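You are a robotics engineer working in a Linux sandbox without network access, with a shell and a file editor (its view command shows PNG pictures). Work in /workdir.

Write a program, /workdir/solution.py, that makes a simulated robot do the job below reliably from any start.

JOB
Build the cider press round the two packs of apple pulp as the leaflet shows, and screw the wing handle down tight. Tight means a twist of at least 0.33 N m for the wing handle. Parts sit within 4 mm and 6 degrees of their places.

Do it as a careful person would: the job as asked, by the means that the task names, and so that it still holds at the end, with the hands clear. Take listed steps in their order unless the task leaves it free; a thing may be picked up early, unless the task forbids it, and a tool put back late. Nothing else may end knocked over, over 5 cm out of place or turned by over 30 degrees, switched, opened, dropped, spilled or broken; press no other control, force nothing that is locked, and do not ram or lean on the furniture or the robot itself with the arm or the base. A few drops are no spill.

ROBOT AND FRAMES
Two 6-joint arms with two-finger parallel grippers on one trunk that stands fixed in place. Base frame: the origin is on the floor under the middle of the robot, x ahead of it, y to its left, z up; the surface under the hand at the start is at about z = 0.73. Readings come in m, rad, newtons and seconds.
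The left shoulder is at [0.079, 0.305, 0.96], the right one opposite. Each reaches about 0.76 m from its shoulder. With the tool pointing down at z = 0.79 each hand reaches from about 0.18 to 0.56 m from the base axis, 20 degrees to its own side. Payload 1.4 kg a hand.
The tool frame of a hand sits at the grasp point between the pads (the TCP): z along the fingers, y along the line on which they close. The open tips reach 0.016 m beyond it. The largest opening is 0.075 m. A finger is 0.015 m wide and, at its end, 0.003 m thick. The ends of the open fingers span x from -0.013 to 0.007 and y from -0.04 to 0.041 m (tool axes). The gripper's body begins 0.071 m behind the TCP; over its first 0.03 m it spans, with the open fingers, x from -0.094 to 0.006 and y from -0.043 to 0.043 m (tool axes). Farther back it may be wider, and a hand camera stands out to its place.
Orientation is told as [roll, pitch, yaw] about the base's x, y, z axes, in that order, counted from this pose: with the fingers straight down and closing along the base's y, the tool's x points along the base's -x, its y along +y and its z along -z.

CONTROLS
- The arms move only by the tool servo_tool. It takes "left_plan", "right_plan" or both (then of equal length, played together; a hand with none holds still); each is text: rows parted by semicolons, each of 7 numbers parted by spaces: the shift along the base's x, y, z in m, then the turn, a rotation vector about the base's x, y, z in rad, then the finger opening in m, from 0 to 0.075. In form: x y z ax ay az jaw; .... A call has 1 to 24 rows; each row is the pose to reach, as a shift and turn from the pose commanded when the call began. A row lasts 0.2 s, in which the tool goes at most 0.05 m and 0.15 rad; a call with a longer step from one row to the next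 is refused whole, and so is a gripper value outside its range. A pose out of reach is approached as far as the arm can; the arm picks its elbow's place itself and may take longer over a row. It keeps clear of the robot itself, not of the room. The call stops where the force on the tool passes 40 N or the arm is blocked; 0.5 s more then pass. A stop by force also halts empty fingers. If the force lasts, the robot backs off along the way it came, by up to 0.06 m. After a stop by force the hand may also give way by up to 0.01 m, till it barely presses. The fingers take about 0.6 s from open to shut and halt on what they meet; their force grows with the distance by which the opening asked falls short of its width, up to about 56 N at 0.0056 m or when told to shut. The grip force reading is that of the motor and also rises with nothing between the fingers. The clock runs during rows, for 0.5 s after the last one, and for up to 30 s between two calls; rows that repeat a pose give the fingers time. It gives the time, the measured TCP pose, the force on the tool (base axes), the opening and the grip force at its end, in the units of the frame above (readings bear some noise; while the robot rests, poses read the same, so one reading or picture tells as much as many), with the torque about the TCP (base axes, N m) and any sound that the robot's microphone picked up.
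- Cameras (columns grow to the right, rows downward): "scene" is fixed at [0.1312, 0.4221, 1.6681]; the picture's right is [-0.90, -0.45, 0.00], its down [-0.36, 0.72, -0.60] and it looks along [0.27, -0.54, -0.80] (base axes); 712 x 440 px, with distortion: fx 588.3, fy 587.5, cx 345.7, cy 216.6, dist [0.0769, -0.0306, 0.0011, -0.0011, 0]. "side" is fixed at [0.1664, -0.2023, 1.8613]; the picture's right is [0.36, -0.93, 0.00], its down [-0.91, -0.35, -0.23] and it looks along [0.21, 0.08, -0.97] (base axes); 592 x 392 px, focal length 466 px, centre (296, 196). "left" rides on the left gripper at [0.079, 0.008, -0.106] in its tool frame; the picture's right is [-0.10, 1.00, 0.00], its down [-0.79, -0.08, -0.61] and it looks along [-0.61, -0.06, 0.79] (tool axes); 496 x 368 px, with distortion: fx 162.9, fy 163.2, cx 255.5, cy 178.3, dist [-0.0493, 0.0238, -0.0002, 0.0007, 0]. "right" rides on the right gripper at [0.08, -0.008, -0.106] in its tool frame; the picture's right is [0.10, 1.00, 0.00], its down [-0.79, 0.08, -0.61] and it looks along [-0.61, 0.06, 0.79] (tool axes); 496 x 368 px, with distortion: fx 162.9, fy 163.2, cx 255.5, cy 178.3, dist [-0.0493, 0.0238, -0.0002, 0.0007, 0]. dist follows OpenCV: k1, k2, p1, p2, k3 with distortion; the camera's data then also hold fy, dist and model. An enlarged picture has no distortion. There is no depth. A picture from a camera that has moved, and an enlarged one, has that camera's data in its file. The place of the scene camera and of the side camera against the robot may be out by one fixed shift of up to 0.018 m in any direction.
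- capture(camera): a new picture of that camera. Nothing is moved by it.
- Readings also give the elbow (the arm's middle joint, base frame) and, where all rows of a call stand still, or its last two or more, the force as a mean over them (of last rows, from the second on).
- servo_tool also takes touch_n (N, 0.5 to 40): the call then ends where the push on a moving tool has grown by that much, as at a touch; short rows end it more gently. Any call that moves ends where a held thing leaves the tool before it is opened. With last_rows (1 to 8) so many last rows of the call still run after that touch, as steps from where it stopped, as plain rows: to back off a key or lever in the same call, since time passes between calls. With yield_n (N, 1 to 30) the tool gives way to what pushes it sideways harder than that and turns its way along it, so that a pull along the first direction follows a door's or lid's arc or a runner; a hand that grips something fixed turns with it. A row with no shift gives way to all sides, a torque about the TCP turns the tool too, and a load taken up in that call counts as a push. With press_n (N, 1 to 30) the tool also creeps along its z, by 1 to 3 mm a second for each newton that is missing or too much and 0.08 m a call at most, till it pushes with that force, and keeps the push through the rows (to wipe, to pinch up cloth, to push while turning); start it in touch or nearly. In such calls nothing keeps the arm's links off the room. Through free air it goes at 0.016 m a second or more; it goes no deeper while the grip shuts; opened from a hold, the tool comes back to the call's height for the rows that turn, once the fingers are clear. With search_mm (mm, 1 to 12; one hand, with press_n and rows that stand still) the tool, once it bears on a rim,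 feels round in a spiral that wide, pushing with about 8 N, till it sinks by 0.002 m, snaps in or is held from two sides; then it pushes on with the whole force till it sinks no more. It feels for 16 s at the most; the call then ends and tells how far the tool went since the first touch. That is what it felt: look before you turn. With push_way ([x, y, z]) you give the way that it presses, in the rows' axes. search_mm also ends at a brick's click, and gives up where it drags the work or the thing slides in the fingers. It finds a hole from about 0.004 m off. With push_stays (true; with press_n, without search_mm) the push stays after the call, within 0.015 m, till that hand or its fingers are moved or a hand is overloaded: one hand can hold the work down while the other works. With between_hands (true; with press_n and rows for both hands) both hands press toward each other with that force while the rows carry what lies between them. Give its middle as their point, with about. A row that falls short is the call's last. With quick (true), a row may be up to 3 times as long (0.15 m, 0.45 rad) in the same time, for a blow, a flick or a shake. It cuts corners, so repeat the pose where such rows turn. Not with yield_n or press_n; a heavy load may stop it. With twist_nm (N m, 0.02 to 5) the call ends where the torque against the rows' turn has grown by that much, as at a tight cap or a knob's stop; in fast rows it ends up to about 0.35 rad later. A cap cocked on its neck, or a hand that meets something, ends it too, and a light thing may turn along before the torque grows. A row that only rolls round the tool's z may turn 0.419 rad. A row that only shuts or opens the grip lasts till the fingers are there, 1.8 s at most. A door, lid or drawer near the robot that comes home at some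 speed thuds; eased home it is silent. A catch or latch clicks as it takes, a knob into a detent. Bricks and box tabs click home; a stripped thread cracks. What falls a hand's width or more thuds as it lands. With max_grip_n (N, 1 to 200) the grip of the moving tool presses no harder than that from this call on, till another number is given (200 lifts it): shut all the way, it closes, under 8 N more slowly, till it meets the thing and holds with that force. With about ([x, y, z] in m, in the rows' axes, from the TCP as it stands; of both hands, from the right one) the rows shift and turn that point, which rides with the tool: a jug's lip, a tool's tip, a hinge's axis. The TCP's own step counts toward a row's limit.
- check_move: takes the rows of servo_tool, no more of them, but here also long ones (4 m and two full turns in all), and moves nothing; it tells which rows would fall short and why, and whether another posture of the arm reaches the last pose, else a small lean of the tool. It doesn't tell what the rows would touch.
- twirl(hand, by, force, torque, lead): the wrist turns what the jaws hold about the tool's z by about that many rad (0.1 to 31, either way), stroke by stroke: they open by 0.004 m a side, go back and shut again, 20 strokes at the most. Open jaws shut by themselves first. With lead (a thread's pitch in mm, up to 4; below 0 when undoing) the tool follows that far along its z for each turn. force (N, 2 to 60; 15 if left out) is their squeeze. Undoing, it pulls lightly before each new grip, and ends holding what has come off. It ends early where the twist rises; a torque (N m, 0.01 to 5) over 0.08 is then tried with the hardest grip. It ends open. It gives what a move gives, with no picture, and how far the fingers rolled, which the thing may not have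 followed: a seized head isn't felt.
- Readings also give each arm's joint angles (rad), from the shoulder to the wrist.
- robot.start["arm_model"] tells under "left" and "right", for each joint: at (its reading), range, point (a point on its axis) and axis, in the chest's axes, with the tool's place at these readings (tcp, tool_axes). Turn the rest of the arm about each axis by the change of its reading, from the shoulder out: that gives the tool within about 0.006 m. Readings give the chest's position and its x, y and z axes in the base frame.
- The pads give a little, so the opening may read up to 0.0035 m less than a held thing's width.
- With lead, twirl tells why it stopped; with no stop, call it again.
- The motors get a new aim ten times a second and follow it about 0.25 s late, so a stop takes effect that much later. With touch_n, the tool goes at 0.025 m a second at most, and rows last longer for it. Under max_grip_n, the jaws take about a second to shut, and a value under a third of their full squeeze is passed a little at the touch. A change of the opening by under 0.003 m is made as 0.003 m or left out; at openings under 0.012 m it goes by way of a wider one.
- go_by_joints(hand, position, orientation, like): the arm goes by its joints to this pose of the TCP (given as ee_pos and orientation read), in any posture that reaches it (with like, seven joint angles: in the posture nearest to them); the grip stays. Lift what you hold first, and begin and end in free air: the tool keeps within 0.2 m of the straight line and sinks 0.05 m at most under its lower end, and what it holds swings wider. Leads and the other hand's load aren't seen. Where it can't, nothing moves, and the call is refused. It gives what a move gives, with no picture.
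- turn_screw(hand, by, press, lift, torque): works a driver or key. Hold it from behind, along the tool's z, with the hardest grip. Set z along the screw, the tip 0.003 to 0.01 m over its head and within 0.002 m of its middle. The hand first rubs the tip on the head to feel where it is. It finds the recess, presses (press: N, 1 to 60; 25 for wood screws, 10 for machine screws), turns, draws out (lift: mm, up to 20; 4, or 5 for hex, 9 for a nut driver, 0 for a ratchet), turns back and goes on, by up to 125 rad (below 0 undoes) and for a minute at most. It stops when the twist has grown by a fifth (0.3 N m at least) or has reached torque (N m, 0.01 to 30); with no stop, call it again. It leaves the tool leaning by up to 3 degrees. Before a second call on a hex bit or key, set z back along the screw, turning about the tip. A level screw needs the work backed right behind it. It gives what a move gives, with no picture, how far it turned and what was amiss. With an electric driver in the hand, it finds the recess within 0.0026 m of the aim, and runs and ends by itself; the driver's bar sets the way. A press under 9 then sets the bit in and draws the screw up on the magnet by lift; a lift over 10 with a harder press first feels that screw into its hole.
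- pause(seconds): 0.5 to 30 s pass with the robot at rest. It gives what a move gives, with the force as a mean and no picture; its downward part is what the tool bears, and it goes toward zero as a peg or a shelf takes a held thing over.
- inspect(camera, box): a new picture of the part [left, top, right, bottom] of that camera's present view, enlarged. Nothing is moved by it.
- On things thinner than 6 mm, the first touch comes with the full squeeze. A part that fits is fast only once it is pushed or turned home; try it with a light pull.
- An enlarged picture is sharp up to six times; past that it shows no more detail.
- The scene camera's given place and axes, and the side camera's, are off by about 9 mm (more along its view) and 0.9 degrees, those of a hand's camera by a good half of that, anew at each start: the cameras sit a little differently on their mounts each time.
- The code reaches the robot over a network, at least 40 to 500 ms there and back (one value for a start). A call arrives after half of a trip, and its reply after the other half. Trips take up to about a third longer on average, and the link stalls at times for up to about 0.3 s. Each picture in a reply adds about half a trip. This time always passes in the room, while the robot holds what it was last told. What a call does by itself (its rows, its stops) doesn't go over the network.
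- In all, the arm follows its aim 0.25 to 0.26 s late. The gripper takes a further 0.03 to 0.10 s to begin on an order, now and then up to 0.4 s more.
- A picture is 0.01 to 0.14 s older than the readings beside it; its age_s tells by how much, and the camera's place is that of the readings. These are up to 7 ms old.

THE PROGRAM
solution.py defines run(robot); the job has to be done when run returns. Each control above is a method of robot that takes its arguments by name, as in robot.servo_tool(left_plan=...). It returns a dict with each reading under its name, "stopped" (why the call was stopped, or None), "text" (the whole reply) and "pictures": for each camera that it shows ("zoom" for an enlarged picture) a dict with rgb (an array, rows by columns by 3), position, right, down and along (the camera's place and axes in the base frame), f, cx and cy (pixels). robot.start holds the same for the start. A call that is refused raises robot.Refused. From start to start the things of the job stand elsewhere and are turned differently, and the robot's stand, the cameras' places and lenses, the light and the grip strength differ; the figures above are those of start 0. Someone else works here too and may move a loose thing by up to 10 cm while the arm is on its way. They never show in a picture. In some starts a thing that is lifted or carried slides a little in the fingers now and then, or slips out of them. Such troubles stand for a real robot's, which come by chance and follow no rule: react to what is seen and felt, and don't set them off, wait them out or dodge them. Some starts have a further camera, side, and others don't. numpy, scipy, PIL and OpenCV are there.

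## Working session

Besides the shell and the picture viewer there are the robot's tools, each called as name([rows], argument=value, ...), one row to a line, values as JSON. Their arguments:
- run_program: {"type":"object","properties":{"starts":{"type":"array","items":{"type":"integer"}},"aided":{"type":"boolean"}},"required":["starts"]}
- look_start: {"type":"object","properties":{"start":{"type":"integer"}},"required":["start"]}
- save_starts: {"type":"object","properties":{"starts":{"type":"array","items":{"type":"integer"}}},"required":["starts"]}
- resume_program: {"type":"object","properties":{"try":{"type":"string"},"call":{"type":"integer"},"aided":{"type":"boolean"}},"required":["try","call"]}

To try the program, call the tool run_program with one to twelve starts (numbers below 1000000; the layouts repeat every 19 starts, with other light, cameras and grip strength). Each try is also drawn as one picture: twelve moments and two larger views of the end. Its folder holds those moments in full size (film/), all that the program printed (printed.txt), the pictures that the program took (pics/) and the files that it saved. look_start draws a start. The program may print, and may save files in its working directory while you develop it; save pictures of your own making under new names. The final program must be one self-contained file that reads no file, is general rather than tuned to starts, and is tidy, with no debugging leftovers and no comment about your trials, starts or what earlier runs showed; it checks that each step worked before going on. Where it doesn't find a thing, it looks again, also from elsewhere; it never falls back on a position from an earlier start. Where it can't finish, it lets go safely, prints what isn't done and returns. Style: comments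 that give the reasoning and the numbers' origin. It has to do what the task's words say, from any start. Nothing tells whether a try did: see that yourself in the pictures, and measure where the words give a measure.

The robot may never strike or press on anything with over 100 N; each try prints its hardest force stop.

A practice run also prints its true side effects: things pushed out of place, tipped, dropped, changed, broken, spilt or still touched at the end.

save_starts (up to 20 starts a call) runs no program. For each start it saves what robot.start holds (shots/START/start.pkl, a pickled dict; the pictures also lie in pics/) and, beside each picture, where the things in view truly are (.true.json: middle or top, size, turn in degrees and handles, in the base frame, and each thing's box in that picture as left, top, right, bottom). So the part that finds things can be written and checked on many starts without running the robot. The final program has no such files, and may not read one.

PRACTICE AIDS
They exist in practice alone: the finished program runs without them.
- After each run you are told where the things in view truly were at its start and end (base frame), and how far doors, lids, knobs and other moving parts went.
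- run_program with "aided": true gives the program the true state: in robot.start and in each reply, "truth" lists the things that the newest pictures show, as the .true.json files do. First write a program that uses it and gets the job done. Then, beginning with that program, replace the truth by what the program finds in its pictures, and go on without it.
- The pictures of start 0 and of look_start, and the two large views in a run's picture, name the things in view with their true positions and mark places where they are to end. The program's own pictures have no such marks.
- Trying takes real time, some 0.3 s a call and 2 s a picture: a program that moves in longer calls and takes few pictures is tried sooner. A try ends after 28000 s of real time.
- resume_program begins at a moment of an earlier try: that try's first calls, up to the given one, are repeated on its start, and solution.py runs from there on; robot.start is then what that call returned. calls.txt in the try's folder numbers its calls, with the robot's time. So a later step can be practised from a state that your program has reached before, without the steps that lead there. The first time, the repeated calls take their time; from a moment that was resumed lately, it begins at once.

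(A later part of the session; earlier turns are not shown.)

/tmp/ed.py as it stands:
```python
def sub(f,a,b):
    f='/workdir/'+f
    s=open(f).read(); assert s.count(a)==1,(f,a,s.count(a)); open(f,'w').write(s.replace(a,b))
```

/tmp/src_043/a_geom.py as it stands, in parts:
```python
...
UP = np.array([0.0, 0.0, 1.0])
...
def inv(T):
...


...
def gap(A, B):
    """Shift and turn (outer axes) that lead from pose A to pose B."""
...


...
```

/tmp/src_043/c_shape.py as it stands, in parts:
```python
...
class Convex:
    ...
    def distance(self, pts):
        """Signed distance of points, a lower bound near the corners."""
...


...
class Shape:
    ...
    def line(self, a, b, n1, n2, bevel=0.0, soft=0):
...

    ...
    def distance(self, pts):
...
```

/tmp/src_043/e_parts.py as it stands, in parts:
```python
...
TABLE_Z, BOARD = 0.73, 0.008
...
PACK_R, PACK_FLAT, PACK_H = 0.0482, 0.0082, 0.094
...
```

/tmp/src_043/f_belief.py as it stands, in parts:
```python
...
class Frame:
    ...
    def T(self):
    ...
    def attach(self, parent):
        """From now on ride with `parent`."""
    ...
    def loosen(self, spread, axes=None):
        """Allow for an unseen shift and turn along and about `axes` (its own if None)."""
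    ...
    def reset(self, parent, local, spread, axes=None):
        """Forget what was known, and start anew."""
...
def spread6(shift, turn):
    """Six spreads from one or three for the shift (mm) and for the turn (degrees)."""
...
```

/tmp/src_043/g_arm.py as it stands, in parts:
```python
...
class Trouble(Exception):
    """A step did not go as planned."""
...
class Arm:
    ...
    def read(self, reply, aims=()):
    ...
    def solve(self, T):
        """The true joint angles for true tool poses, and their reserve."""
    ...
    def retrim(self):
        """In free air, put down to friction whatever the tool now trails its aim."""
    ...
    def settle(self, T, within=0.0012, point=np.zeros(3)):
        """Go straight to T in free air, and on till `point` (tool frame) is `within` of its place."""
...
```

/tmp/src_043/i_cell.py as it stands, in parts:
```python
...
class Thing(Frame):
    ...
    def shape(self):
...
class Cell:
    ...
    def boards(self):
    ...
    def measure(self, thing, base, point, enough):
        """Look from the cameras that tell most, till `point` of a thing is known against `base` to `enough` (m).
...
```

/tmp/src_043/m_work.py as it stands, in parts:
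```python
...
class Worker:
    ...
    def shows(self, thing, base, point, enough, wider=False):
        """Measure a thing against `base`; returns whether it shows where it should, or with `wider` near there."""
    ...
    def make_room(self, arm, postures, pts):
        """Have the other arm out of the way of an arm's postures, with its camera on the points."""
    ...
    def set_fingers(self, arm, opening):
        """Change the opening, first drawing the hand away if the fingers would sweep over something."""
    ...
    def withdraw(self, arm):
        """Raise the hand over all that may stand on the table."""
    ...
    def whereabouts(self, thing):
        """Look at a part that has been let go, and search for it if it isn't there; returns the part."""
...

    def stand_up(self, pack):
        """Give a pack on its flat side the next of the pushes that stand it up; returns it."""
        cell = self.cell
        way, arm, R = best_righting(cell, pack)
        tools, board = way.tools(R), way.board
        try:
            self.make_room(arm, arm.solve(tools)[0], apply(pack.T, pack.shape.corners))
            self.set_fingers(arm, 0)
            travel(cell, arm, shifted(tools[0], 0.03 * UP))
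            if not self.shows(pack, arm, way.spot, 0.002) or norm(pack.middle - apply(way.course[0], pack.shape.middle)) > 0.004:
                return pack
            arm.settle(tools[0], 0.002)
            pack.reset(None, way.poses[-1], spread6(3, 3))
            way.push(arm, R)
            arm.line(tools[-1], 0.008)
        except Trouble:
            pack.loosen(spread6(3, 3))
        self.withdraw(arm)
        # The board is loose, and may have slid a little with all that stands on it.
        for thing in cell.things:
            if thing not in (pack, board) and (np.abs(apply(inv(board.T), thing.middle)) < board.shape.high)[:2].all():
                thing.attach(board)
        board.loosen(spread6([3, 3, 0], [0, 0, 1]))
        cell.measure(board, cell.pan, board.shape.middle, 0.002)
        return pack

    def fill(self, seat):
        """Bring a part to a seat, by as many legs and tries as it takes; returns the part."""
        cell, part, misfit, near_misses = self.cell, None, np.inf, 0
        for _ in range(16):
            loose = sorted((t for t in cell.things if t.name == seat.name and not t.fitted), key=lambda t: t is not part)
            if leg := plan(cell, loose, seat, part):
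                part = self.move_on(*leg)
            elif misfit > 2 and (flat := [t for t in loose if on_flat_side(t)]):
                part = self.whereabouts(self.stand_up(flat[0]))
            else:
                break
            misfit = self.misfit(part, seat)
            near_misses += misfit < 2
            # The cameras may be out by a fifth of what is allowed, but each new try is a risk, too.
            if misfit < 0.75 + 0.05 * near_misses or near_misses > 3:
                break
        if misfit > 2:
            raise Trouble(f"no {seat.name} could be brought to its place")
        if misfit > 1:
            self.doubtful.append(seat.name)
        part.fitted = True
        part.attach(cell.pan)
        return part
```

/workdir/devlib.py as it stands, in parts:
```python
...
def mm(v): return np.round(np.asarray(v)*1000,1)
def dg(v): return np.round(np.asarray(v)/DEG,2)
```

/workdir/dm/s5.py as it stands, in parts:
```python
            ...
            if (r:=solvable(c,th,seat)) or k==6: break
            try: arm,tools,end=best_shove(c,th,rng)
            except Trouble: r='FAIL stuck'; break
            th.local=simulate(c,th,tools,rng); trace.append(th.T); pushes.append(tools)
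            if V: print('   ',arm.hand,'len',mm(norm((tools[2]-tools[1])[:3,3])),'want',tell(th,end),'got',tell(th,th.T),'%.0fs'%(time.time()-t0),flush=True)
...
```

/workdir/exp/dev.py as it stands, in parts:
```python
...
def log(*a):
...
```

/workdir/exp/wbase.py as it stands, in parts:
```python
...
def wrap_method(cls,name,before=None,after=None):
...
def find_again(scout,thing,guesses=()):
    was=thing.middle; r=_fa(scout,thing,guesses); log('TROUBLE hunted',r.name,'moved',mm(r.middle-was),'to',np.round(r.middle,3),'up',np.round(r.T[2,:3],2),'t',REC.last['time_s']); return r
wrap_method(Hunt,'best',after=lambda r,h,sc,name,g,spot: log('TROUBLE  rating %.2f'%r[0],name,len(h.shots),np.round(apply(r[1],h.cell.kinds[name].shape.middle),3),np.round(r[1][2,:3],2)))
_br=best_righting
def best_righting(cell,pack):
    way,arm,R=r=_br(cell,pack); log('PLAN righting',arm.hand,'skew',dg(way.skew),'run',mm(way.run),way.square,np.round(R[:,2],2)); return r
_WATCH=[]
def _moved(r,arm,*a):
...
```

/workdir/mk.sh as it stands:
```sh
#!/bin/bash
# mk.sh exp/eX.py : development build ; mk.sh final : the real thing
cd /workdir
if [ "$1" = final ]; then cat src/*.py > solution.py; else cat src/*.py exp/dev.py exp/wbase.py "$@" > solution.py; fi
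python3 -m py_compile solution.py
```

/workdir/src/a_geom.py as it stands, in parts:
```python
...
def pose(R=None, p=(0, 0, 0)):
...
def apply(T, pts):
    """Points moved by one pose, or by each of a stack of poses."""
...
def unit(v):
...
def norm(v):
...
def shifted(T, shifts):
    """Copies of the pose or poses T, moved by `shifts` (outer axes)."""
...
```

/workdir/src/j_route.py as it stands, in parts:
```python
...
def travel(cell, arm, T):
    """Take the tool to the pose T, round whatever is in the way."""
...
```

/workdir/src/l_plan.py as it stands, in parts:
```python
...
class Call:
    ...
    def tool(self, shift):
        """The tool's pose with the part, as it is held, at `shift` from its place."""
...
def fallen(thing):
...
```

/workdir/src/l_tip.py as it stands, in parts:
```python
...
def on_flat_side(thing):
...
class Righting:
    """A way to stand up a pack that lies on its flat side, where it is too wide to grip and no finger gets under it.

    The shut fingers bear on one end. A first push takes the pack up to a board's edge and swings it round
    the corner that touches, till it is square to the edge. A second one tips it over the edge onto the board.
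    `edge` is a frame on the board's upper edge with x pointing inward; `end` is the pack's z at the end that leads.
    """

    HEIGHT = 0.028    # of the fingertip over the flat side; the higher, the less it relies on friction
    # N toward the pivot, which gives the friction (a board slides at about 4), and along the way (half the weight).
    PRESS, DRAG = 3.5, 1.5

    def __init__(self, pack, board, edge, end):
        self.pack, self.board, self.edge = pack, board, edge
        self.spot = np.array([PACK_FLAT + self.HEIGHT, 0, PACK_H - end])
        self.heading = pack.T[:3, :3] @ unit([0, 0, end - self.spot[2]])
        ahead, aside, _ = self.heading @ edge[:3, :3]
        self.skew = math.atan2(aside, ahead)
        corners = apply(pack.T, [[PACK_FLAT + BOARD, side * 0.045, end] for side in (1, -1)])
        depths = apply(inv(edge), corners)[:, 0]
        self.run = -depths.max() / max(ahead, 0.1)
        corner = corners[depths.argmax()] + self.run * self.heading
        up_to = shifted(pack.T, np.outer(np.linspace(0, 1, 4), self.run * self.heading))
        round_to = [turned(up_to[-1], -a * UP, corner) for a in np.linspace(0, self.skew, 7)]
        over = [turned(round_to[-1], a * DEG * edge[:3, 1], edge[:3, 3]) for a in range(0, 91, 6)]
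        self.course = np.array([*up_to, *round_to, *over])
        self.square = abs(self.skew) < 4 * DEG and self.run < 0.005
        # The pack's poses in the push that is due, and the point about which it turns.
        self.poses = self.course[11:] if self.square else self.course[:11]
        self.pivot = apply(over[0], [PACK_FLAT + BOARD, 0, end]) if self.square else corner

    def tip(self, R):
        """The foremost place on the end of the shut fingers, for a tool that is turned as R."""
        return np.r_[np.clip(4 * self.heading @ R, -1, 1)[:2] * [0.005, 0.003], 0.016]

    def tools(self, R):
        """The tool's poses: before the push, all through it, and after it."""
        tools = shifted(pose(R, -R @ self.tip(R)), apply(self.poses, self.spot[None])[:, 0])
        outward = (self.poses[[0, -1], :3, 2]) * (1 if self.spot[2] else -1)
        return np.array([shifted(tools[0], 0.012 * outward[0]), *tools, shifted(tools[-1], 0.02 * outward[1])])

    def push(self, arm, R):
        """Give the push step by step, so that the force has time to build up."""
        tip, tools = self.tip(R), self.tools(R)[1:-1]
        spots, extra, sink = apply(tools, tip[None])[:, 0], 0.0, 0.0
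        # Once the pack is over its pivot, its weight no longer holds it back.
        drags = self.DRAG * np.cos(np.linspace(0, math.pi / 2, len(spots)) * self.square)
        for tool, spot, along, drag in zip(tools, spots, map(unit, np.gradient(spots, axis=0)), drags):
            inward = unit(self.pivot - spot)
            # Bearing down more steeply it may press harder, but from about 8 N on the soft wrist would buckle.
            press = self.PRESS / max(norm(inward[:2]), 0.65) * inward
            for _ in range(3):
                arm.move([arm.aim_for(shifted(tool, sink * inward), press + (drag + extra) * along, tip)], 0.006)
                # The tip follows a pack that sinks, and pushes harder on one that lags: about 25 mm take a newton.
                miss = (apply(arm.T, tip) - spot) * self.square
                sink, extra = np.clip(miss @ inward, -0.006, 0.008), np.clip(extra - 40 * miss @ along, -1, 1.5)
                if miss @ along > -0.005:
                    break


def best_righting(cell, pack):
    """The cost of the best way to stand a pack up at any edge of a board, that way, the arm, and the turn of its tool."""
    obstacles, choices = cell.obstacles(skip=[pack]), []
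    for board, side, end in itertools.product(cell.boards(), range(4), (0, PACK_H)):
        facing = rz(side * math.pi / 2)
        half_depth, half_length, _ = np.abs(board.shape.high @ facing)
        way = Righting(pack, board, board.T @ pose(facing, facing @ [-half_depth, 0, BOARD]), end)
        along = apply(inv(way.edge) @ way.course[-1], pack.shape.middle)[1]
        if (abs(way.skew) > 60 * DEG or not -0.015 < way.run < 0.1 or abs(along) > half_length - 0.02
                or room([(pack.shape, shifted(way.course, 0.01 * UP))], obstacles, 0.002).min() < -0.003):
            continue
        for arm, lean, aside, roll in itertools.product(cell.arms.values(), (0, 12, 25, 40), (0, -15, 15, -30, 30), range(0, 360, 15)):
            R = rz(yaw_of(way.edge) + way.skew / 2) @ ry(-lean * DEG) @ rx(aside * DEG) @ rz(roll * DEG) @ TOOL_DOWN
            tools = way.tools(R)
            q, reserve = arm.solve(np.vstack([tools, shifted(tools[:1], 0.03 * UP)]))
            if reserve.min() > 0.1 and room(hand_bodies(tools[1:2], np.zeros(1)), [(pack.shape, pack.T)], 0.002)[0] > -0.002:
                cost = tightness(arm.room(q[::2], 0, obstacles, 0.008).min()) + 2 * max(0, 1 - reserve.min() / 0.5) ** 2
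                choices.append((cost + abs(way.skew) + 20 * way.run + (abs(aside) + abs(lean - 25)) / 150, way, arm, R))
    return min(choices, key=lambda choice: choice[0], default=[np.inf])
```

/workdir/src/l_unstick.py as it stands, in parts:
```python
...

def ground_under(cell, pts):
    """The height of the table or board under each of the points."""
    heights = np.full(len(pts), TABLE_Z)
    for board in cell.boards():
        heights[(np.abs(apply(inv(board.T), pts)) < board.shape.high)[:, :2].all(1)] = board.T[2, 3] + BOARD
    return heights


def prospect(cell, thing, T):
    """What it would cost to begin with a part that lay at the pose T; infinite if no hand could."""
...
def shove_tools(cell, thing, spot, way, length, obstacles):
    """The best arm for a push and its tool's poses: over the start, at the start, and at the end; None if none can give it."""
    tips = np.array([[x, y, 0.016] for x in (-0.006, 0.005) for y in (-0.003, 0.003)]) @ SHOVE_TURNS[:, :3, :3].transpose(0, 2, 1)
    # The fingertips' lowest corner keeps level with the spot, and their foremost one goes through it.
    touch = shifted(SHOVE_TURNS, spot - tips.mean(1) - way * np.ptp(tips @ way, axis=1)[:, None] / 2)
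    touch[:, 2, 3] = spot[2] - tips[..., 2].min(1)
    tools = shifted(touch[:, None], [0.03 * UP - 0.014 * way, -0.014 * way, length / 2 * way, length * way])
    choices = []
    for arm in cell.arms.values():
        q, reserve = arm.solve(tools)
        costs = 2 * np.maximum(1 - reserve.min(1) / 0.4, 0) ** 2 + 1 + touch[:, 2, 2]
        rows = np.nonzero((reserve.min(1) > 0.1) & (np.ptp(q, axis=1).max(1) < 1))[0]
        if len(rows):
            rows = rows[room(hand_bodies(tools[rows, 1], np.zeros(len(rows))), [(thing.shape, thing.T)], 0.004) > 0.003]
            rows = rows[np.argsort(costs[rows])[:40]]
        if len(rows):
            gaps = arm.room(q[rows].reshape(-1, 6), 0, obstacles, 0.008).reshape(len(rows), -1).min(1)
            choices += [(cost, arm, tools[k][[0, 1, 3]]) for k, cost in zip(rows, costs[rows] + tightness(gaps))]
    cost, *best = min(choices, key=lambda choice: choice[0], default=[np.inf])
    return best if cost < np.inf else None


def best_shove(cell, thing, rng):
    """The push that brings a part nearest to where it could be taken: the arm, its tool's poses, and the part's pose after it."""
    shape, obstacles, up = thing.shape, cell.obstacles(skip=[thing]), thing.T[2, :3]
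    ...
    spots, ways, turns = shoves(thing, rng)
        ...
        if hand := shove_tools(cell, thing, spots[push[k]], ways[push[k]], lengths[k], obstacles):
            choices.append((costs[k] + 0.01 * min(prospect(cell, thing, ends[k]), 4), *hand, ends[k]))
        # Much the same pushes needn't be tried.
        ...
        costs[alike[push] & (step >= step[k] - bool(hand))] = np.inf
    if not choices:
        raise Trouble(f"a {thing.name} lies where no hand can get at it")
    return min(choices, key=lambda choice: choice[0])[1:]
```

View /tmp/top.png

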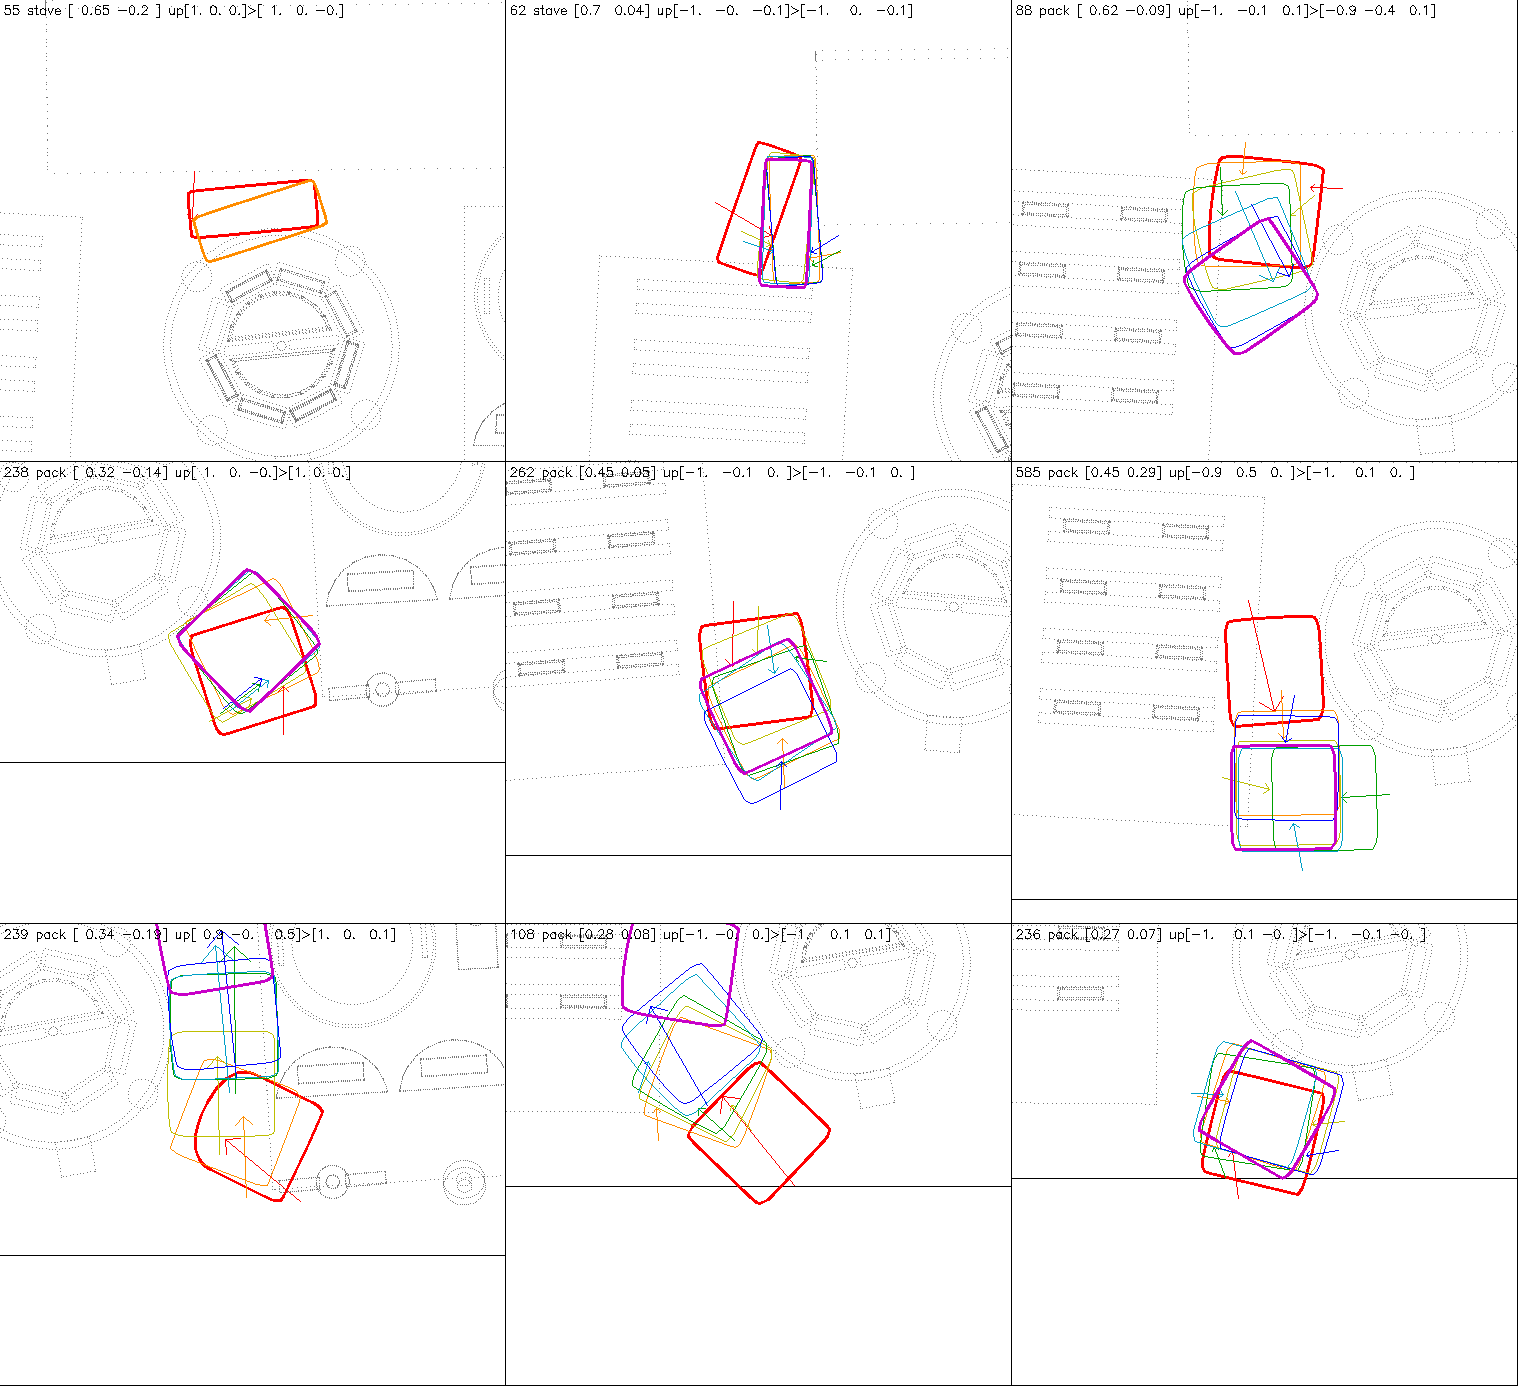

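```bash
cd /workdir && ls runs | awk -F_ '{print $1}' | sort | uniq -c | tail -14 | tr '\n' ' '; cat lg; for r in runs/04[1-3]_* runs/03[6-9]_*; do f=$(ls $r/log* 2>/dev/null | head -1); [ -n "$f" ] && grep -h 'TROUBLE hunted' $f | sed "s|^|$r |" ; done | cut -c1-150 | sed 's/TROUBLE hunted//' | awk '{$NF="";print}' | cut -c6-125
```

```text
      1 030       1 031       6 032       1 033       6 034       1 035       1 036       1 037       1 038       4 039       1 040       1 041       4 042      12 043 #!/bin/bash
# lg RUN [pattern]: condensed log
f=$(ls -d /workdir/runs/$1* | head -1)/log.txt
grep -E "${2:-PLAN|SEATED|BAD|REVISED|False|>>|Trouble|Lost|Error|TROUBLE|WING}" $f | cut -c1-${W:-165}
042_start1 196 stave moved [ -34.4 46.4 -174.1] to [0.4 0.232 0.796] up [0.01 0. 1. ] t 
042_start1 394 stave moved [ -70.6 -10.7 -195.3] to [0.436 0.155 0.741] up [-0.98 0.19 0.05] t 
042_start1 520 stave moved [ 57.9 111.2 -183.8] to [0.621 0.427 0.735] up [-1. 0.01 0.01] t 
042_start12 152 stave moved [ 6.6 98.6 -82.4] to [0.404 0.574 0.756] up [0.02 0.99 0.1 ] t 
042_start12 244 stave moved [ 29.1 -68.9 -145. ] to [0.445 0.343 0.797] up [0.25 0.13 0.96] t 
042_start12 305 stave moved [ 6.8 -54.9 -190.9] to [0.551 0.285 0.741] up [ 0.99 -0.05 0.09] t 
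042_start12 395 stave moved [-1.6 0.4 0.9] to [ 0.32 -0.183 0.796] up [-0. -0. 1.] t 
042_start12 453 stave moved [ 6.9 -2. -37.8] to [0.396 0.173 0.815] up [0.35 0.01 0.94] t 
042_start12 543 stave moved [ -4.3 -2.2 -41.7] to [0.45 0.386 0.796] up [0.01 0. 1. ] t 
042_start12 571 stave moved [ -2.2 -2.2 -36.9] to [0.449 0.384 0.796] up [-0.01 -0. 1. ] t 
042_start12 720 hoop moved [ -5.5 4.3 -35.6] to [ 0.513 -0.113 0.758] up [-0. 0. 1.] t 
042_start12 773 plate moved [ -19.3 -40.6 -153.2] to [ 0.468 -0.098 0.756] up [ 0.04 -0.01 1. ] t 
042_start12 899 block moved [ 1.2 15.3 -24.3] to [ 0.423 -0.154 0.75 ] up [ 0. -0.01 1. ] t 
042_start12 956 collar moved [ -23.1 -67.6 -209.7] to [0.407 0.009 0.741] up [-0.33 -0.19 0.92] t 
042_start12 1021 collar moved [-0.1 0.4 -1.3] to [0.269 0.011 0.736] up [0.02 0.03 1. ] t 
042_start12 1079 wing moved [ -44.8 98.7 -154.6] to [0.307 0.1 0.744] up [-0. 0.01 -1. ] t 
042_start3 268 stave moved [ -25.4 12.9 -113.4] to [0.404 0.232 0.754] up [0.93 0.01 0.36] t 
042_start3 297 stave moved [-10.6 -7.1 -39. ] to [0.365 0.19 0.739] up [0.98 0.21 0. ] t 
042_start3 315 stave moved [-43.3 -44. -4.6] to [0.322 0.146 0.735] up [-1. 0.01 0. ] t 
042_start3 402 stave moved [ 126. 75.6 -253.6] to [0.636 0.37 0.738] up [-1. -0.08 0.05] t 
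042_start3 474 stave moved [ -0.8 72.6 -78. ] to [0.508 0.371 0.759] up [ 0.01 -1. -0. ] t 
042_start3 532 stave moved [ -0.6 0.1 -39.7] to [0.562 0.296 0.795] up [-0. -0. 1.] t 
042_start3 593 stave moved [ 1.8 -4.4 -35.1] to [0.64 0.368 0.739] up [1. 0.07 0.05] t 
042_start3 756 plate moved [ 1.7 0.2 -114.8] to [ 0.414 -0.193 0.755] up [ 0.07 -0.01 1. ] t 
042_start3 816 plate moved [ 4.5 -8.1 -28.6] to [ 0.414 -0.378 0.755] up [-0.04 0.18 0.98] t 
042_start3 910 collar moved [ -3.6 -0.1 -30.7] to [ 0.285 -0.331 0.74 ] up [0.3 0.03 0.95] t 
042_start9 372 stave moved [ -19.9 18.3 -280. ] to [0.467 0.23 0.735] up [-1. -0.01 0.01] t 
042_start9 456 stave moved [ -2. -0.8 -41.4] to [0.613 0.44 0.795] up [ 0. -0. 1.] t 
042_start9 597 plate moved [ 2.1 -2. -42.8] to [0.549 0.104 0.872] up [0.04 0. 1. ] t 
043_start76 472 stave moved [ -4.7 -70.9 -69.6] to [0.616 0.043 0.759] up [-0.01 1. 0.01] t 
043_start77 518 plate moved [ -17.7 -2.7 -100. ] to [ 0.374 -0.241 0.756] up [ 0.02 -0. 1. ] t 
043_start78 was=thing.middle; r=_fa(scout,thing,guesses); 
043_start80 660 hoop moved [ 2.6 -21. -125.4] to [ 0.578 -0.236 0.771] up [-0. 0.16 0.99] t 
043_start82 115 pack moved [-52.7 -59.3 -92.5] to [0.346 0.257 0.75 ] up [-1. -0.01 0. ] t 
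043_start84 333 stave moved [ -2.2 18.7 -37.4] to [0.553 0.048 0.796] up [ 0. -0. 1.] t 
043_start84 492 hoop moved [ -9.3 1.3 -33. ] to [ 0.554 -0.445 0.759] up [-0. -0. 1.] t 
043_start85 574 plate moved [ -6.5 -47.2 -72.1] to [ 0.421 -0.26 0.756] up [ 0.04 -0. 1. ] t 
```

```bash
cd /workdir && cat dm/sh_0.txt dm/sh_1.txt | awk '{n=$2; sub(/.*_/,"",n); f=($0~/FAIL|FLOOR/); t[n]++; b[n]+=f} END{for(k in t) print k,b[k],t[k]}'; grep -h stave dm/sh_?.txt | cut -c1-130
```

```text
pack 6 15
stave 3 9
5 76_166_stave [ 0.598 -0.137  0.773] up [0.74 0.19 0.64] table | 2 legs 5.7 after 3 56s
55 76_345_stave [ 0.653 -0.203  0.736] up [1. 0. 0.] table | FAIL stuck after 1 33s
62 76_379_stave [0.7   0.037 0.74 ] up [-1.   -0.02 -0.07] table | FAIL after 6 34s
532 83_398_stave [0.478 0.278 0.74 ] up [ 0.99  0.13 -0.04] table | 2 legs 8.3 after 1 38s
3 76_166_stave [ 0.596 -0.11   0.763] up [0.86 0.05 0.51] table | 2 legs 6.7 after 1 19s
44 76_310_stave [ 0.545 -0.111  0.771] up [ 0.77 -0.07  0.63] table | 2 legs 8.3 after 3 61s
144 77_269_stave [0.498 0.103 0.768] up [0.82 0.19 0.54] table | 1 legs 4.7 after 1 21s
297 79_196_stave [0.654 0.033 0.777] up [-0.62  0.    0.78] table | FAIL after 6 60s
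358 79_389_stave [0.57  0.115 0.772] up [0.76 0.26 0.6 ] table | 3 legs 12.5 after 2 68s
```

```bash
cd /workdir && cp -r src /tmp/src_044pre && cat > /tmp/e1.py <<'EOF'
exec(open('/tmp/ed.py').read())
# --- righting: bind arm and turn, same interface as a shove
sub('src/l_tip.py','''    PRESS, DRAG = 3.5, 1.5

    def __init__(self, pack, board, edge, end):
        self.pack, self.board, self.edge = pack, board, edge
''','''    PRESS, DRAG = 3.5, 1.5
    DOUBT = spread6(3, 3)

    def __init__(self, pack, edge, end):
        self.edge, self.arm, self.tools, self.tip = edge, None, None, None
''')
sub('src/l_tip.py','''        self.pivot = apply(over[0], [PACK_FLAT + BOARD, 0, end]) if self.square else corner

    def tip(self, R):
        """The foremost place on the end of the shut fingers, for a tool that is turned as R."""
        return np.r_[np.clip(4 * self.heading @ R, -1, 1)[:2] * [0.005, 0.003], 0.016]

    def tools(self, R):
        """The tool's poses: before the push, all through it, and after it."""
        tools = shifted(pose(R, -R @ self.tip(R)), apply(self.poses, self.spot[None])[:, 0])
        outward = (self.poses[[0, -1], :3, 2]) * (1 if self.spot[2] else -1)
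        return np.array([shifted(tools[0], 0.012 * outward[0]), *tools, shifted(tools[-1], 0.02 * outward[1])])

    def push(self, arm, R):
        """Give the push step by step, so that the force has time to build up."""
        tip, tools = self.tip(R), self.tools(R)[1:-1]
''','''        self.pivot = apply(over[0], [PACK_FLAT + BOARD, 0, end]) if self.square else corner
        self.end = self.poses[-1]

    def by(self, arm, R):
        """This push as given by an arm with its tool turned as R; `tools` are its poses before, all through and after it."""
        way = copy.copy(self)
        way.arm, way.tip = arm, np.r_[np.clip(4 * self.heading @ R, -1, 1)[:2] * [0.005, 0.003], 0.016]
        tools = shifted(pose(R, -R @ way.tip), apply(self.poses, self.spot[None])[:, 0])
        outward = (self.poses[[0, -1], :3, 2]) * (1 if self.spot[2] else -1)
        way.tools = np.array([shifted(tools[0], 0.012 * outward[0]), *tools, shifted(tools[-1], 0.02 * outward[1])])
        return way

    def give(self):
        """Push step by step, so that the force has time to build up."""
        arm, tip, tools = self.arm, self.tip, self.tools[1:-1]
''')
sub('src/l_tip.py','''                if miss @ along > -0.005:
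                    break
''','''                if miss @ along > -0.005:
                    break
        arm.line(self.tools[-1], 0.008)
''')
sub('src/l_tip.py','''    """The cost of the best way to stand a pack up at any edge of a board, that way, the arm, and the turn of its tool."""''','''    """The cost of the best way to stand a pack up at any edge of a board, and that way; None if there is none."""''')
sub('src/l_tip.py','Righting(pack, board, board.T @','Righting(pack, board.T @')
sub('src/l_tip.py','''            tools = way.tools(R)
''','''            tools = (push := way.by(arm, R)).tools
''')
sub('src/l_tip.py','''/ 150, way, arm, R))
    return min(choices, key=lambda choice: choice[0], default=[np.inf])''','''/ 150, push))
    return min(choices, key=lambda choice: choice[0], default=(np.inf, None))''')
# --- shove
sub('src/l_unstick.py','''def ground_under(''','''class Shove:
    """A level push with the shut fingertips, from the first of the tool's two poses to the other; `end` is the part's likely pose after it."""

    DOUBT = spread6(8, 12)

    def __init__(self, arm, tools, end):
        self.arm, self.tools, self.end = arm, tools, end

    def give(self):
        """Push in short steps, but not on if the part jams: 15 mm of lag make 3 N, and a board would slide at about 4."""
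        arm, (start, goal) = self.arm, self.tools
        way = (goal - start)[:3, 3]
        for share in np.linspace(0, 1, 2 + int(norm(way) / 0.022))[1:]:
            arm.retrim()
            arm.line(T := shifted(start, share * way), 0.008)
            if (T - arm.T)[:3, 3] @ unit(way) > 0.015:
                break
        arm.trim = np.zeros(6)
        arm.line(shifted(arm.T, -0.008 * unit(way)), 0.008)


def ground_under(''')
sub('src/l_unstick.py','''its tool's poses: over the start, at the start, and at the end; None''','''its tool's poses at the start and at the end; None''')
sub('src/l_unstick.py','tools[k][[0, 1, 3]]','tools[k][[1, 3]]')
sub('src/l_unstick.py','''where it could be taken: the arm, its tool's poses, and the part's pose after it."""''','''where it could be taken; None if no hand can give it any."""''')
sub('src/l_unstick.py','''4), *hand, ends[k]))''','''4), Shove(*hand, ends[k])))''')
sub('src/l_unstick.py','''    if not choices:
        raise Trouble(f"a {thing.name} lies where no hand can get at it")
    return min(choices, key=lambda choice: choice[0])[1:]''','''    return min(choices, key=lambda choice: choice[0], default=[None])[-1]


def best_push(cell, things, rng):
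    """One of the things that lie where no grip reaches, and a push that helps it; None if there is none."""
    for thing in things:
        if on_flat_side(thing) and (push := best_righting(cell, thing)[1]):
            return thing, push
    for thing in things:
        if (fallen(thing) or prospect(cell, thing, thing.T) == np.inf) and (push := best_shove(cell, thing, rng)):
            return thing, push
    return None''')
s=open('src/m_work.py').read()
a=s.index('    def stand_up(self, pack):'); b=s.index('    def fill(self, seat):')
s=s[:a]+'''    def push(self, thing, push):
        """Give a part a push with the shut fingers, if it does lie as was planned with; returns the part, wherever it has got to."""
        cell, arm, start, was = self.cell, push.arm, push.tools[0], thing.middle
        try:
            self.make_room(arm, arm.solve(push.tools)[0], apply(thing.T, thing.shape.corners))
            self.set_fingers(arm, 0)
            travel(cell, arm, shifted(start, 0.03 * UP))
            if self.shows(thing, arm, apply(inv(thing.T), start[:3, 3]), 0.002) and norm(thing.middle - was) < 0.004:
                arm.settle(start, 0.002)
                thing.reset(None, push.end, push.DOUBT)
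                push.give()
        except Trouble:
            thing.loosen(push.DOUBT)
        self.withdraw(arm)
        # The boards are loose, and may have slid a little with all that stands on them.
        for board in cell.boards():
            for other in cell.things:
                if other not in (thing, board) and (np.abs(apply(inv(board.T), other.middle)) < board.shape.high)[:2].all():
                    other.attach(board)
            if board.shape.distance(apply(inv(board.T) @ thing.T, thing.shape.points)).min() < 0.03:
                board.loosen(spread6([3, 3, 0], [0, 0, 1]))
                cell.measure(board, cell.pan, board.shape.middle, 0.002)
        return self.whereabouts(thing)

'''+s[b:]
s=s.replace('''        for _ in range(16):
            loose''','''        for _ in range(24):
            loose''')
s=s.replace('''            elif misfit > 2 and (flat := [t for t in loose if on_flat_side(t)]):
                part = self.whereabouts(self.stand_up(flat[0]))
''','''            elif misfit > 2 and (push := best_push(cell, loose, np.random.default_rng(attempt))):
                part = self.push(*push)
''').replace("for _ in range(24):\n            loose","for attempt in range(24):\n            loose")
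open('src/m_work.py','w').write(s)
s=open('exp/wbase.py').read()
a=s.index('_br=best_righting'); b=s.index('_WATCH=[]')
s=s[:a]+'''wrap_method(Worker,'push',before=lambda w,th,p: log('PLAN push TROUBLE',type(p).__name__,p.arm.hand,th.name,np.round(th.middle,3),np.round(th.T[2,:3],2),'tool',np.round(p.tools[0][:3,2],2),'by',mm((p.tools[-1]-p.tools[0])[:3,3]),'want',np.round(apply(p.end,th.shape.middle),3),dg(gap(th.T,p.end)[1])),after=lambda r,w,th,p: log('TROUBLE pushed to',np.round(r.middle,3),np.round(r.T[2,:3],2),'off',dg(gap(p.end,r.T)[1]),REC.last['time_s']))
'''+s[b:]
open('exp/wbase.py','w').write(s)
sub('dm/s5.py','''            try: arm,tools,end=best_shove(c,th,rng)
            except Trouble: r='FAIL stuck'; break
''','''            if not (p:=best_shove(c,th,rng)): r='FAIL stuck'; break
            arm,tools,end=p.arm,np.array([shifted(p.tools[0],0.03*UP),*p.tools]),p.end
''')
EOF
python3 /tmp/e1.py && ./mk.sh exp/w1.py && cat src/f_belief.py | sed -n 1,111p
```

```text
# -------------------------------------------------------------------- belief
class Belief:
    """One Kalman filter over the errors of everything whose pose matters.

    Cameras, arms and things all enrol here. A picture tells how a thing lies
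    against a camera; the filter shares the surprise out among them, so the arms
    and cameras get calibrated by the same looks that find the parts.
    """

    def __init__(self):
        self.cov = np.zeros((0, 0))
        self.members = []

    def enrol(self, member, spread):
        start = len(self.cov)
        self.cov = block_diag(self.cov, np.diag(np.square(spread)))
        self.members.append(member)
        return slice(start, len(self.cov))

    def retire(self, member):
        keep = np.r_[:member.slot.start, member.slot.stop:len(self.cov)]
        self.cov, size = self.cov[np.ix_(keep, keep)], len(self.cov) - len(keep)
        place = self.members.index(member)
        del self.members[place]
        for later in self.members[place:]:
            later.slot = slice(later.slot.start - size, later.slot.stop - size)

    @contextlib.contextmanager
    def trial(self):
        """Whatever is taken in meanwhile is forgotten again."""
        cov, members, states = self.cov.copy(), list(self.members), [dict(vars(member)) for member in self.members]
        yield
        self.cov, self.members = cov, members
        for member, state in zip(members, states):
            vars(member).update(state)

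    def relation(self, frame, other):
        """How the twist of `frame` against `other` (None: the base), in its own axes, hangs on the errors."""
        return adjoint(inv(frame.T)) @ (frame.jacobian() - (other.jacobian() if other else 0))

    def spread(self, frame, other):
        H = self.relation(frame, other)
        return H @ self.cov @ H.T

    def fuse(self, frame, other, seen, info, pull=np.zeros(6)):
        """Take in that `frame` lies at `seen` in `other`; info and pull are the fit's curvature and slope."""
        applied = np.zeros(len(self.cov))
        for _ in range(3):
            H = self.relation(frame, other)
            miss = twist_of(inv(frame.T) @ (other.T if other else np.eye(4)) @ seen)
            PH = self.cov @ H.T
            gain = PH @ np.linalg.inv(np.eye(6) + info @ H @ PH)
            errors = gain @ (info @ (miss + H @ applied) + pull)
            for member in self.members:
                member.correct((errors - applied)[member.slot])
            applied = errors
        self.cov -= gain @ info @ PH.T
        self.cov = (self.cov + self.cov.T) / 2


class Frame:
    """A pose in a parent frame (None: the base), with an uncertain twist in its own axes."""

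    def __init__(self, belief, parent, local, spread):
        self.belief, self.parent, self.local = belief, parent, local
        self.slot = belief.enrol(self, spread)

    @property
    def T(self):
        return self.parent.T @ self.local if self.parent else self.local

    def jacobian(self):
        J = self.parent.jacobian() if self.parent else np.zeros((6, len(self.belief.cov)))
        J[:, self.slot] += adjoint(self.T)
        return J

    def correct(self, errors):
        self.local = nudged(self.local, errors)

    def attach(self, parent):
        """From now on ride with `parent`."""
        H, cov = self.belief.relation(self, parent), self.belief.cov
        self.local = inv(parent.T) @ self.T if parent else self.T
        self.parent = parent
        cov[self.slot] = H @ cov
        cov[:, self.slot] = cov @ H.T

    def relabel(self, turn):
        """Count the frame as turned in a way that leaves the thing looking the same."""
        A, cov = adjoint(inv(turn)), self.belief.cov
        self.local = self.local @ turn
        cov[self.slot] = A @ cov[self.slot]
        cov[:, self.slot] = cov[:, self.slot] @ A.T

    def loosen(self, spread, axes=None):
        """Allow for an unseen shift and turn along and about `axes` (its own if None)."""
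        A = np.eye(6) if axes is None else adjoint(inv(self.T) @ axes)
        self.belief.cov[self.slot, self.slot] += A @ np.diag(np.square(spread)) @ A.T

    def reset(self, parent, local, spread, axes=None):
        """Forget what was known, and start anew."""
        self.parent, self.local = parent, local
        self.belief.cov[self.slot] = self.belief.cov[:, self.slot] = 0
        self.loosen(spread, axes)


def spread6(shift, turn):
    """Six spreads from one or three for the shift (mm) and for the turn (degrees)."""
    return np.r_[np.ones(3) * shift / 1000, np.ones(3) * turn * DEG]
```

```bash
cd /workdir && cat > /tmp/e1.py <<'EOF'
exec(open('/tmp/ed.py').read())
sub('src/l_unstick.py','''        arm.line(shifted(arm.T, -0.008 * unit(way)), 0.008)
''','''        for shift in (-0.008 * unit(way), 0.03 * UP):
            arm.line(shifted(arm.T, shift), 0.008)
''')
EOF
python3 /tmp/e1.py; ls runs/043_start76/ck* runs/043_start82/ck* runs/042_start1/ck* | tr '\n' ' '; cat exp/w2.py; echo "043_start82 115" > resume.txt; echo 1 > count.txt; ./mk.sh exp/w2.py; W=170 ./lg 043_start82 'TROUBLE|PLAN|CHECK' | tail -8
```

```text
runs/042_start1/ck124.pkl runs/042_start1/ck164.pkl runs/042_start1/ck181.pkl runs/042_start1/ck233.pkl runs/042_start1/ck264.pkl runs/042_start1/ck301.pkl runs/042_start1/ck329.pkl runs/042_start1/ck364.pkl runs/042_start1/ck380.pkl runs/042_start1/ck460.pkl runs/042_start1/ck491.pkl runs/042_start1/ck507.pkl runs/042_start1/ck520.pkl runs/042_start1/ck54.pkl runs/043_start76/ck166.pkl runs/043_start76/ck202.pkl runs/043_start76/ck237.pkl runs/043_start76/ck272.pkl runs/043_start76/ck310.pkl runs/043_start76/ck345.pkl runs/043_start76/ck379.pkl runs/043_start76/ck418.pkl runs/043_start76/ck472.pkl runs/043_start76/ck57.pkl runs/043_start76/ck91.pkl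 runs/043_start82/ck115.pkl runs/043_start82/ck54.pkl runs/043_start82/ck89.pkl def main(robot,s):
    """Only the next N seats."""
    w,steps=begin(robot)
    for _ in range(int(open('/workdir/count.txt').read())):
        if steps[0][0].name=='stave' and len(steps[0])==8: steps[0]=stave_order(w.cell,steps[0])
        w.fill(steps[0][0]); steps[0].pop(0)
        if not steps[0]: steps.pop(0)
        if not steps: break
    print('ok',REC.n)
 89 CHECKPOINT
 89 PLAN pack 180 left w37 z84: [0.35 0.36] e38 o22 d0 c0.0 > [0.52 0.23] e37 o12 d5 c1.6 SEAT  2s
102 TROUBLE the left arm was stopped: stopped in row 12 (left hand): the held thing left the tool; the held True gap 0.0 at [0.399 0.317 0.842] t 180.7
115 TROUBLE  rating 1.38 pack 5 [0.346 0.257 0.75 ] [-1.   -0.01  0.  ]
115 TROUBLE hunted pack moved [-52.7 -59.3 -92.5] to [0.346 0.257 0.75 ] up [-1.   -0.01  0.  ] t 198.0
115 PLAN none pack [(array([0.346, 0.257, 0.75 ]), array([-1.  , -0.01,  0.  ]))]
115 TROUBLE, giving up Traceback (most recent call last):
115 CHECKPOINT
```

resume_program(try="043_start82", call=115)

```text
start 82: the program ran to its end; ended at 387 s after 97 calls; force stops 0; side effects: none; picture: runs/044_start82/film.png
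truly, at the start (base frame, m): press pan middle [0.535, 0.204, 0.838], turned -91.0 degrees; oak stave middle [0.612, 0.536, 0.796], turned -88.0 degrees; oak stave middle [0.615, 0.446, 0.796], turned -88.0 degrees; oak stave middle [0.557, 0.534, 0.796], turned -88.0 degrees; oak stave middle [0.56, 0.444, 0.796], turned -88.0 degrees; oak stave middle [0.502, 0.532, 0.796], turned -88.0 degrees; oak stave middle [0.505, 0.442, 0.796], turned -88.0 degrees; oak stave middle [0.447, 0.53, 0.796], turned -88.0 degrees; oak stave middle [0.45, 0.44, 0.796], turned -88.0 degrees; pack of apple pulp middle [0.385, 0.539, 0.786], turned -88.0 degrees; half round plate middle [0.449, -0.051, 0.757], turned -90.0 degrees; pack of apple pulp middle [0.369, 0.384, 0.786], turned -123.0 degrees; half round plate middle [0.449, -0.163, 0.757], turned -90.0 degrees; basket hoop middle [0.563, -0.077, 0.759], turned -90.0 degrees; bridge block middle [0.58, -0.19, 0.751], turned -90.0 degrees; thrust collar middle [0.353, -0.116, 0.746], turned -153.0 degrees
truly, at the end (base frame, m): press pan middle [0.535, 0.204, 0.838], turned -91.0 degrees; oak stave middle [0.612, 0.536, 0.796], turned -88.0 degrees; oak stave middle [0.615, 0.446, 0.796], turned -88.0 degrees; oak stave middle [0.557, 0.534, 0.796], turned -88.0 degrees; oak stave middle [0.56, 0.444, 0.796], turned -88.0 degrees; oak stave middle [0.502, 0.532, 0.796], turned -88.0 degrees; oak stave middle [0.505, 0.442, 0.796], turned -88.0 degrees; oak stave middle [0.447, 0.53, 0.796], turned -88.0 degrees; oak stave middle [0.45, 0.44, 0.796], turned -88.0 degrees; pack of apple pulp middle [0.574, 0.204, 0.807], turned -91.0 degrees; half round plate middle [0.449, -0.051, 0.757], turned -90.0 degrees; pack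 of apple pulp middle [0.518, 0.205, 0.807], turned 90.0 degrees; half round plate middle [0.449, -0.163, 0.757], turned -90.0 degrees; basket hoop middle [0.563, -0.077, 0.759], turned -90.0 degrees; bridge block middle [0.58, -0.19, 0.751], turned -90.0 degrees; thrust collar middle [0.353, -0.116, 0.746], turned -153.0 degrees
ok 212
```

```bash
cd /workdir && W=200 ./lg 044_start82 'TROUBLE|PLAN|SEATED'; echo "043_start76 472" > resume.txt; ./mk.sh exp/w1.py
```

```text
115 PLAN none pack [(array([0.346, 0.257, 0.75 ]), array([-1.  , -0.01,  0.  ]))]
115 PLAN push TROUBLE Shove left pack [0.346 0.257 0.75 ] [-1.   -0.01  0.  ] tool [ 0.  0. -1.] by [48.9 74.3  0. ] want [0.396 0.29  0.75 ] [  0.32   0.42 -32.71]
131 TROUBLE over: same moved [ 2.9  7.3 -0.1] up [-0.97 -0.25 -0.  ]
131 TROUBLE pushed to [0.399 0.297 0.75 ] [-0.97 -0.25 -0.  ] off [-12.14  -8.38   8.31] 237.6
131 NOT SEATED, rests at [0.399 0.297 0.75 ] up [-0.97 -0.25 -0.  ]
131 PLAN none pack [(array([0.399, 0.297, 0.75 ]), array([-0.97, -0.25, -0.  ]))]
131 PLAN push TROUBLE Shove left pack [0.399 0.297 0.75 ] [-0.97 -0.25 -0.  ] tool [ 0.  0. -1.] by [13.8 25.5  0. ] want [0.406 0.302 0.75 ] [12.21  8.28 -9.26]
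144 TROUBLE pushed to [0.403 0.3   0.75 ] [-0.97 -0.26 -0.  ] off [-12.96  -7.25  -1.04] 271.9
144 NOT SEATED, rests at [0.403 0.3   0.75 ] up [-0.97 -0.26 -0.  ]
144 PLAN pack 180 left w37 z74: [0.39 0.26] e29 o6 d0 c0.9 > [0.32 0.3 ] e45 o22 d1 c1.3 REST fallen 16s
173 NOT SEATED, rests at [0.33  0.272 0.777] up [ 0. -0.  1.]
173 PLAN pack 180 left w38 z84: [0.33 0.25] e82 o22 d0 c0.0 > [0.52 0.22] e82 o12 d1 c0.9 SEAT  2s
212 SEATED pack [ 0.8 -0.7  0.1] [ 0.46 -0.13  0.86] t 386.4
```

resume_program(try="043_start76", call=472)

```text
start 76: the program ran to its end; ended at 1788 s after 551 calls; force stops 2, the hardest at 40 N; side effects: none; picture: runs/045_start76/film.png
truly, at the start (base frame, m): press pan middle [0.519, -0.228, 0.838], turned -84.0 degrees; oak stave middle [0.621, 0.115, 0.796], turned -93.0 degrees; oak stave middle [0.616, 0.026, 0.796], turned -93.0 degrees; oak stave middle [0.566, 0.118, 0.796], turned -93.0 degrees; oak stave middle [0.561, 0.028, 0.796], turned -93.0 degrees; oak stave middle [0.511, 0.121, 0.796], turned -93.0 degrees; oak stave middle [0.506, 0.031, 0.796], turned -93.0 degrees; oak stave middle [0.456, 0.124, 0.796], turned -93.0 degrees; oak stave middle [0.451, 0.034, 0.796], turned -93.0 degrees; pack of apple pulp middle [0.314, 0.134, 0.751], turned 141.0 degrees; half round plate middle [0.463, -0.452, 0.757], turned -90.0 degrees; pack of apple pulp middle [0.309, -0.078, 0.75], turned 132.0 degrees; half round plate middle [0.462, -0.564, 0.757], turned -90.0 degrees; basket hoop middle [0.576, -0.478, 0.759], turned -90.0 degrees; bridge block middle [0.593, -0.591, 0.751], turned -90.0 degrees; thrust collar middle [0.351, -0.62, 0.743], turned -43.0 degrees
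truly, at the end (base frame, m): press pan middle [0.519, -0.228, 0.838], turned -84.0 degrees; oak stave middle [0.549, -0.168, 0.817], turned 163.0 degrees; oak stave middle [0.56, -0.28, 0.817], turned -152.0 degrees; oak stave middle [0.59, -0.244, 0.817], turned -106.0 degrees; oak stave middle [0.477, -0.256, 0.817], turned 118.0 degrees; oak stave middle [0.514, -0.286, 0.817], turned -17.0 degrees; oak stave middle [0.472, -0.209, 0.817], turned -107.0 degrees; oak stave middle [0.502, -0.173, 0.817], turned -152.0 degrees; oak stave middle [0.585, -0.197, 0.817], turned 118.0 degrees; pack of apple pulp middle [0.56, -0.223, 0.807], turned -83.0 degrees; half round plate middle [0.559, -0.224, 0.872], turned -84.0 degrees; pack of apple pulp middle [0.504, -0.23, 0.807], turned 97.0 degrees; half round plate middle [0.502, -0.229, 0.872], turned 95.0 degrees; basket hoop middle [0.529, -0.227, 0.881], turned -84.0 degrees; bridge block middle [0.532, -0.226, 0.903], turned -85.0 degrees; thrust collar middle [0.531, -0.227, 0.922], turned -53.0 degrees
done 1020
```

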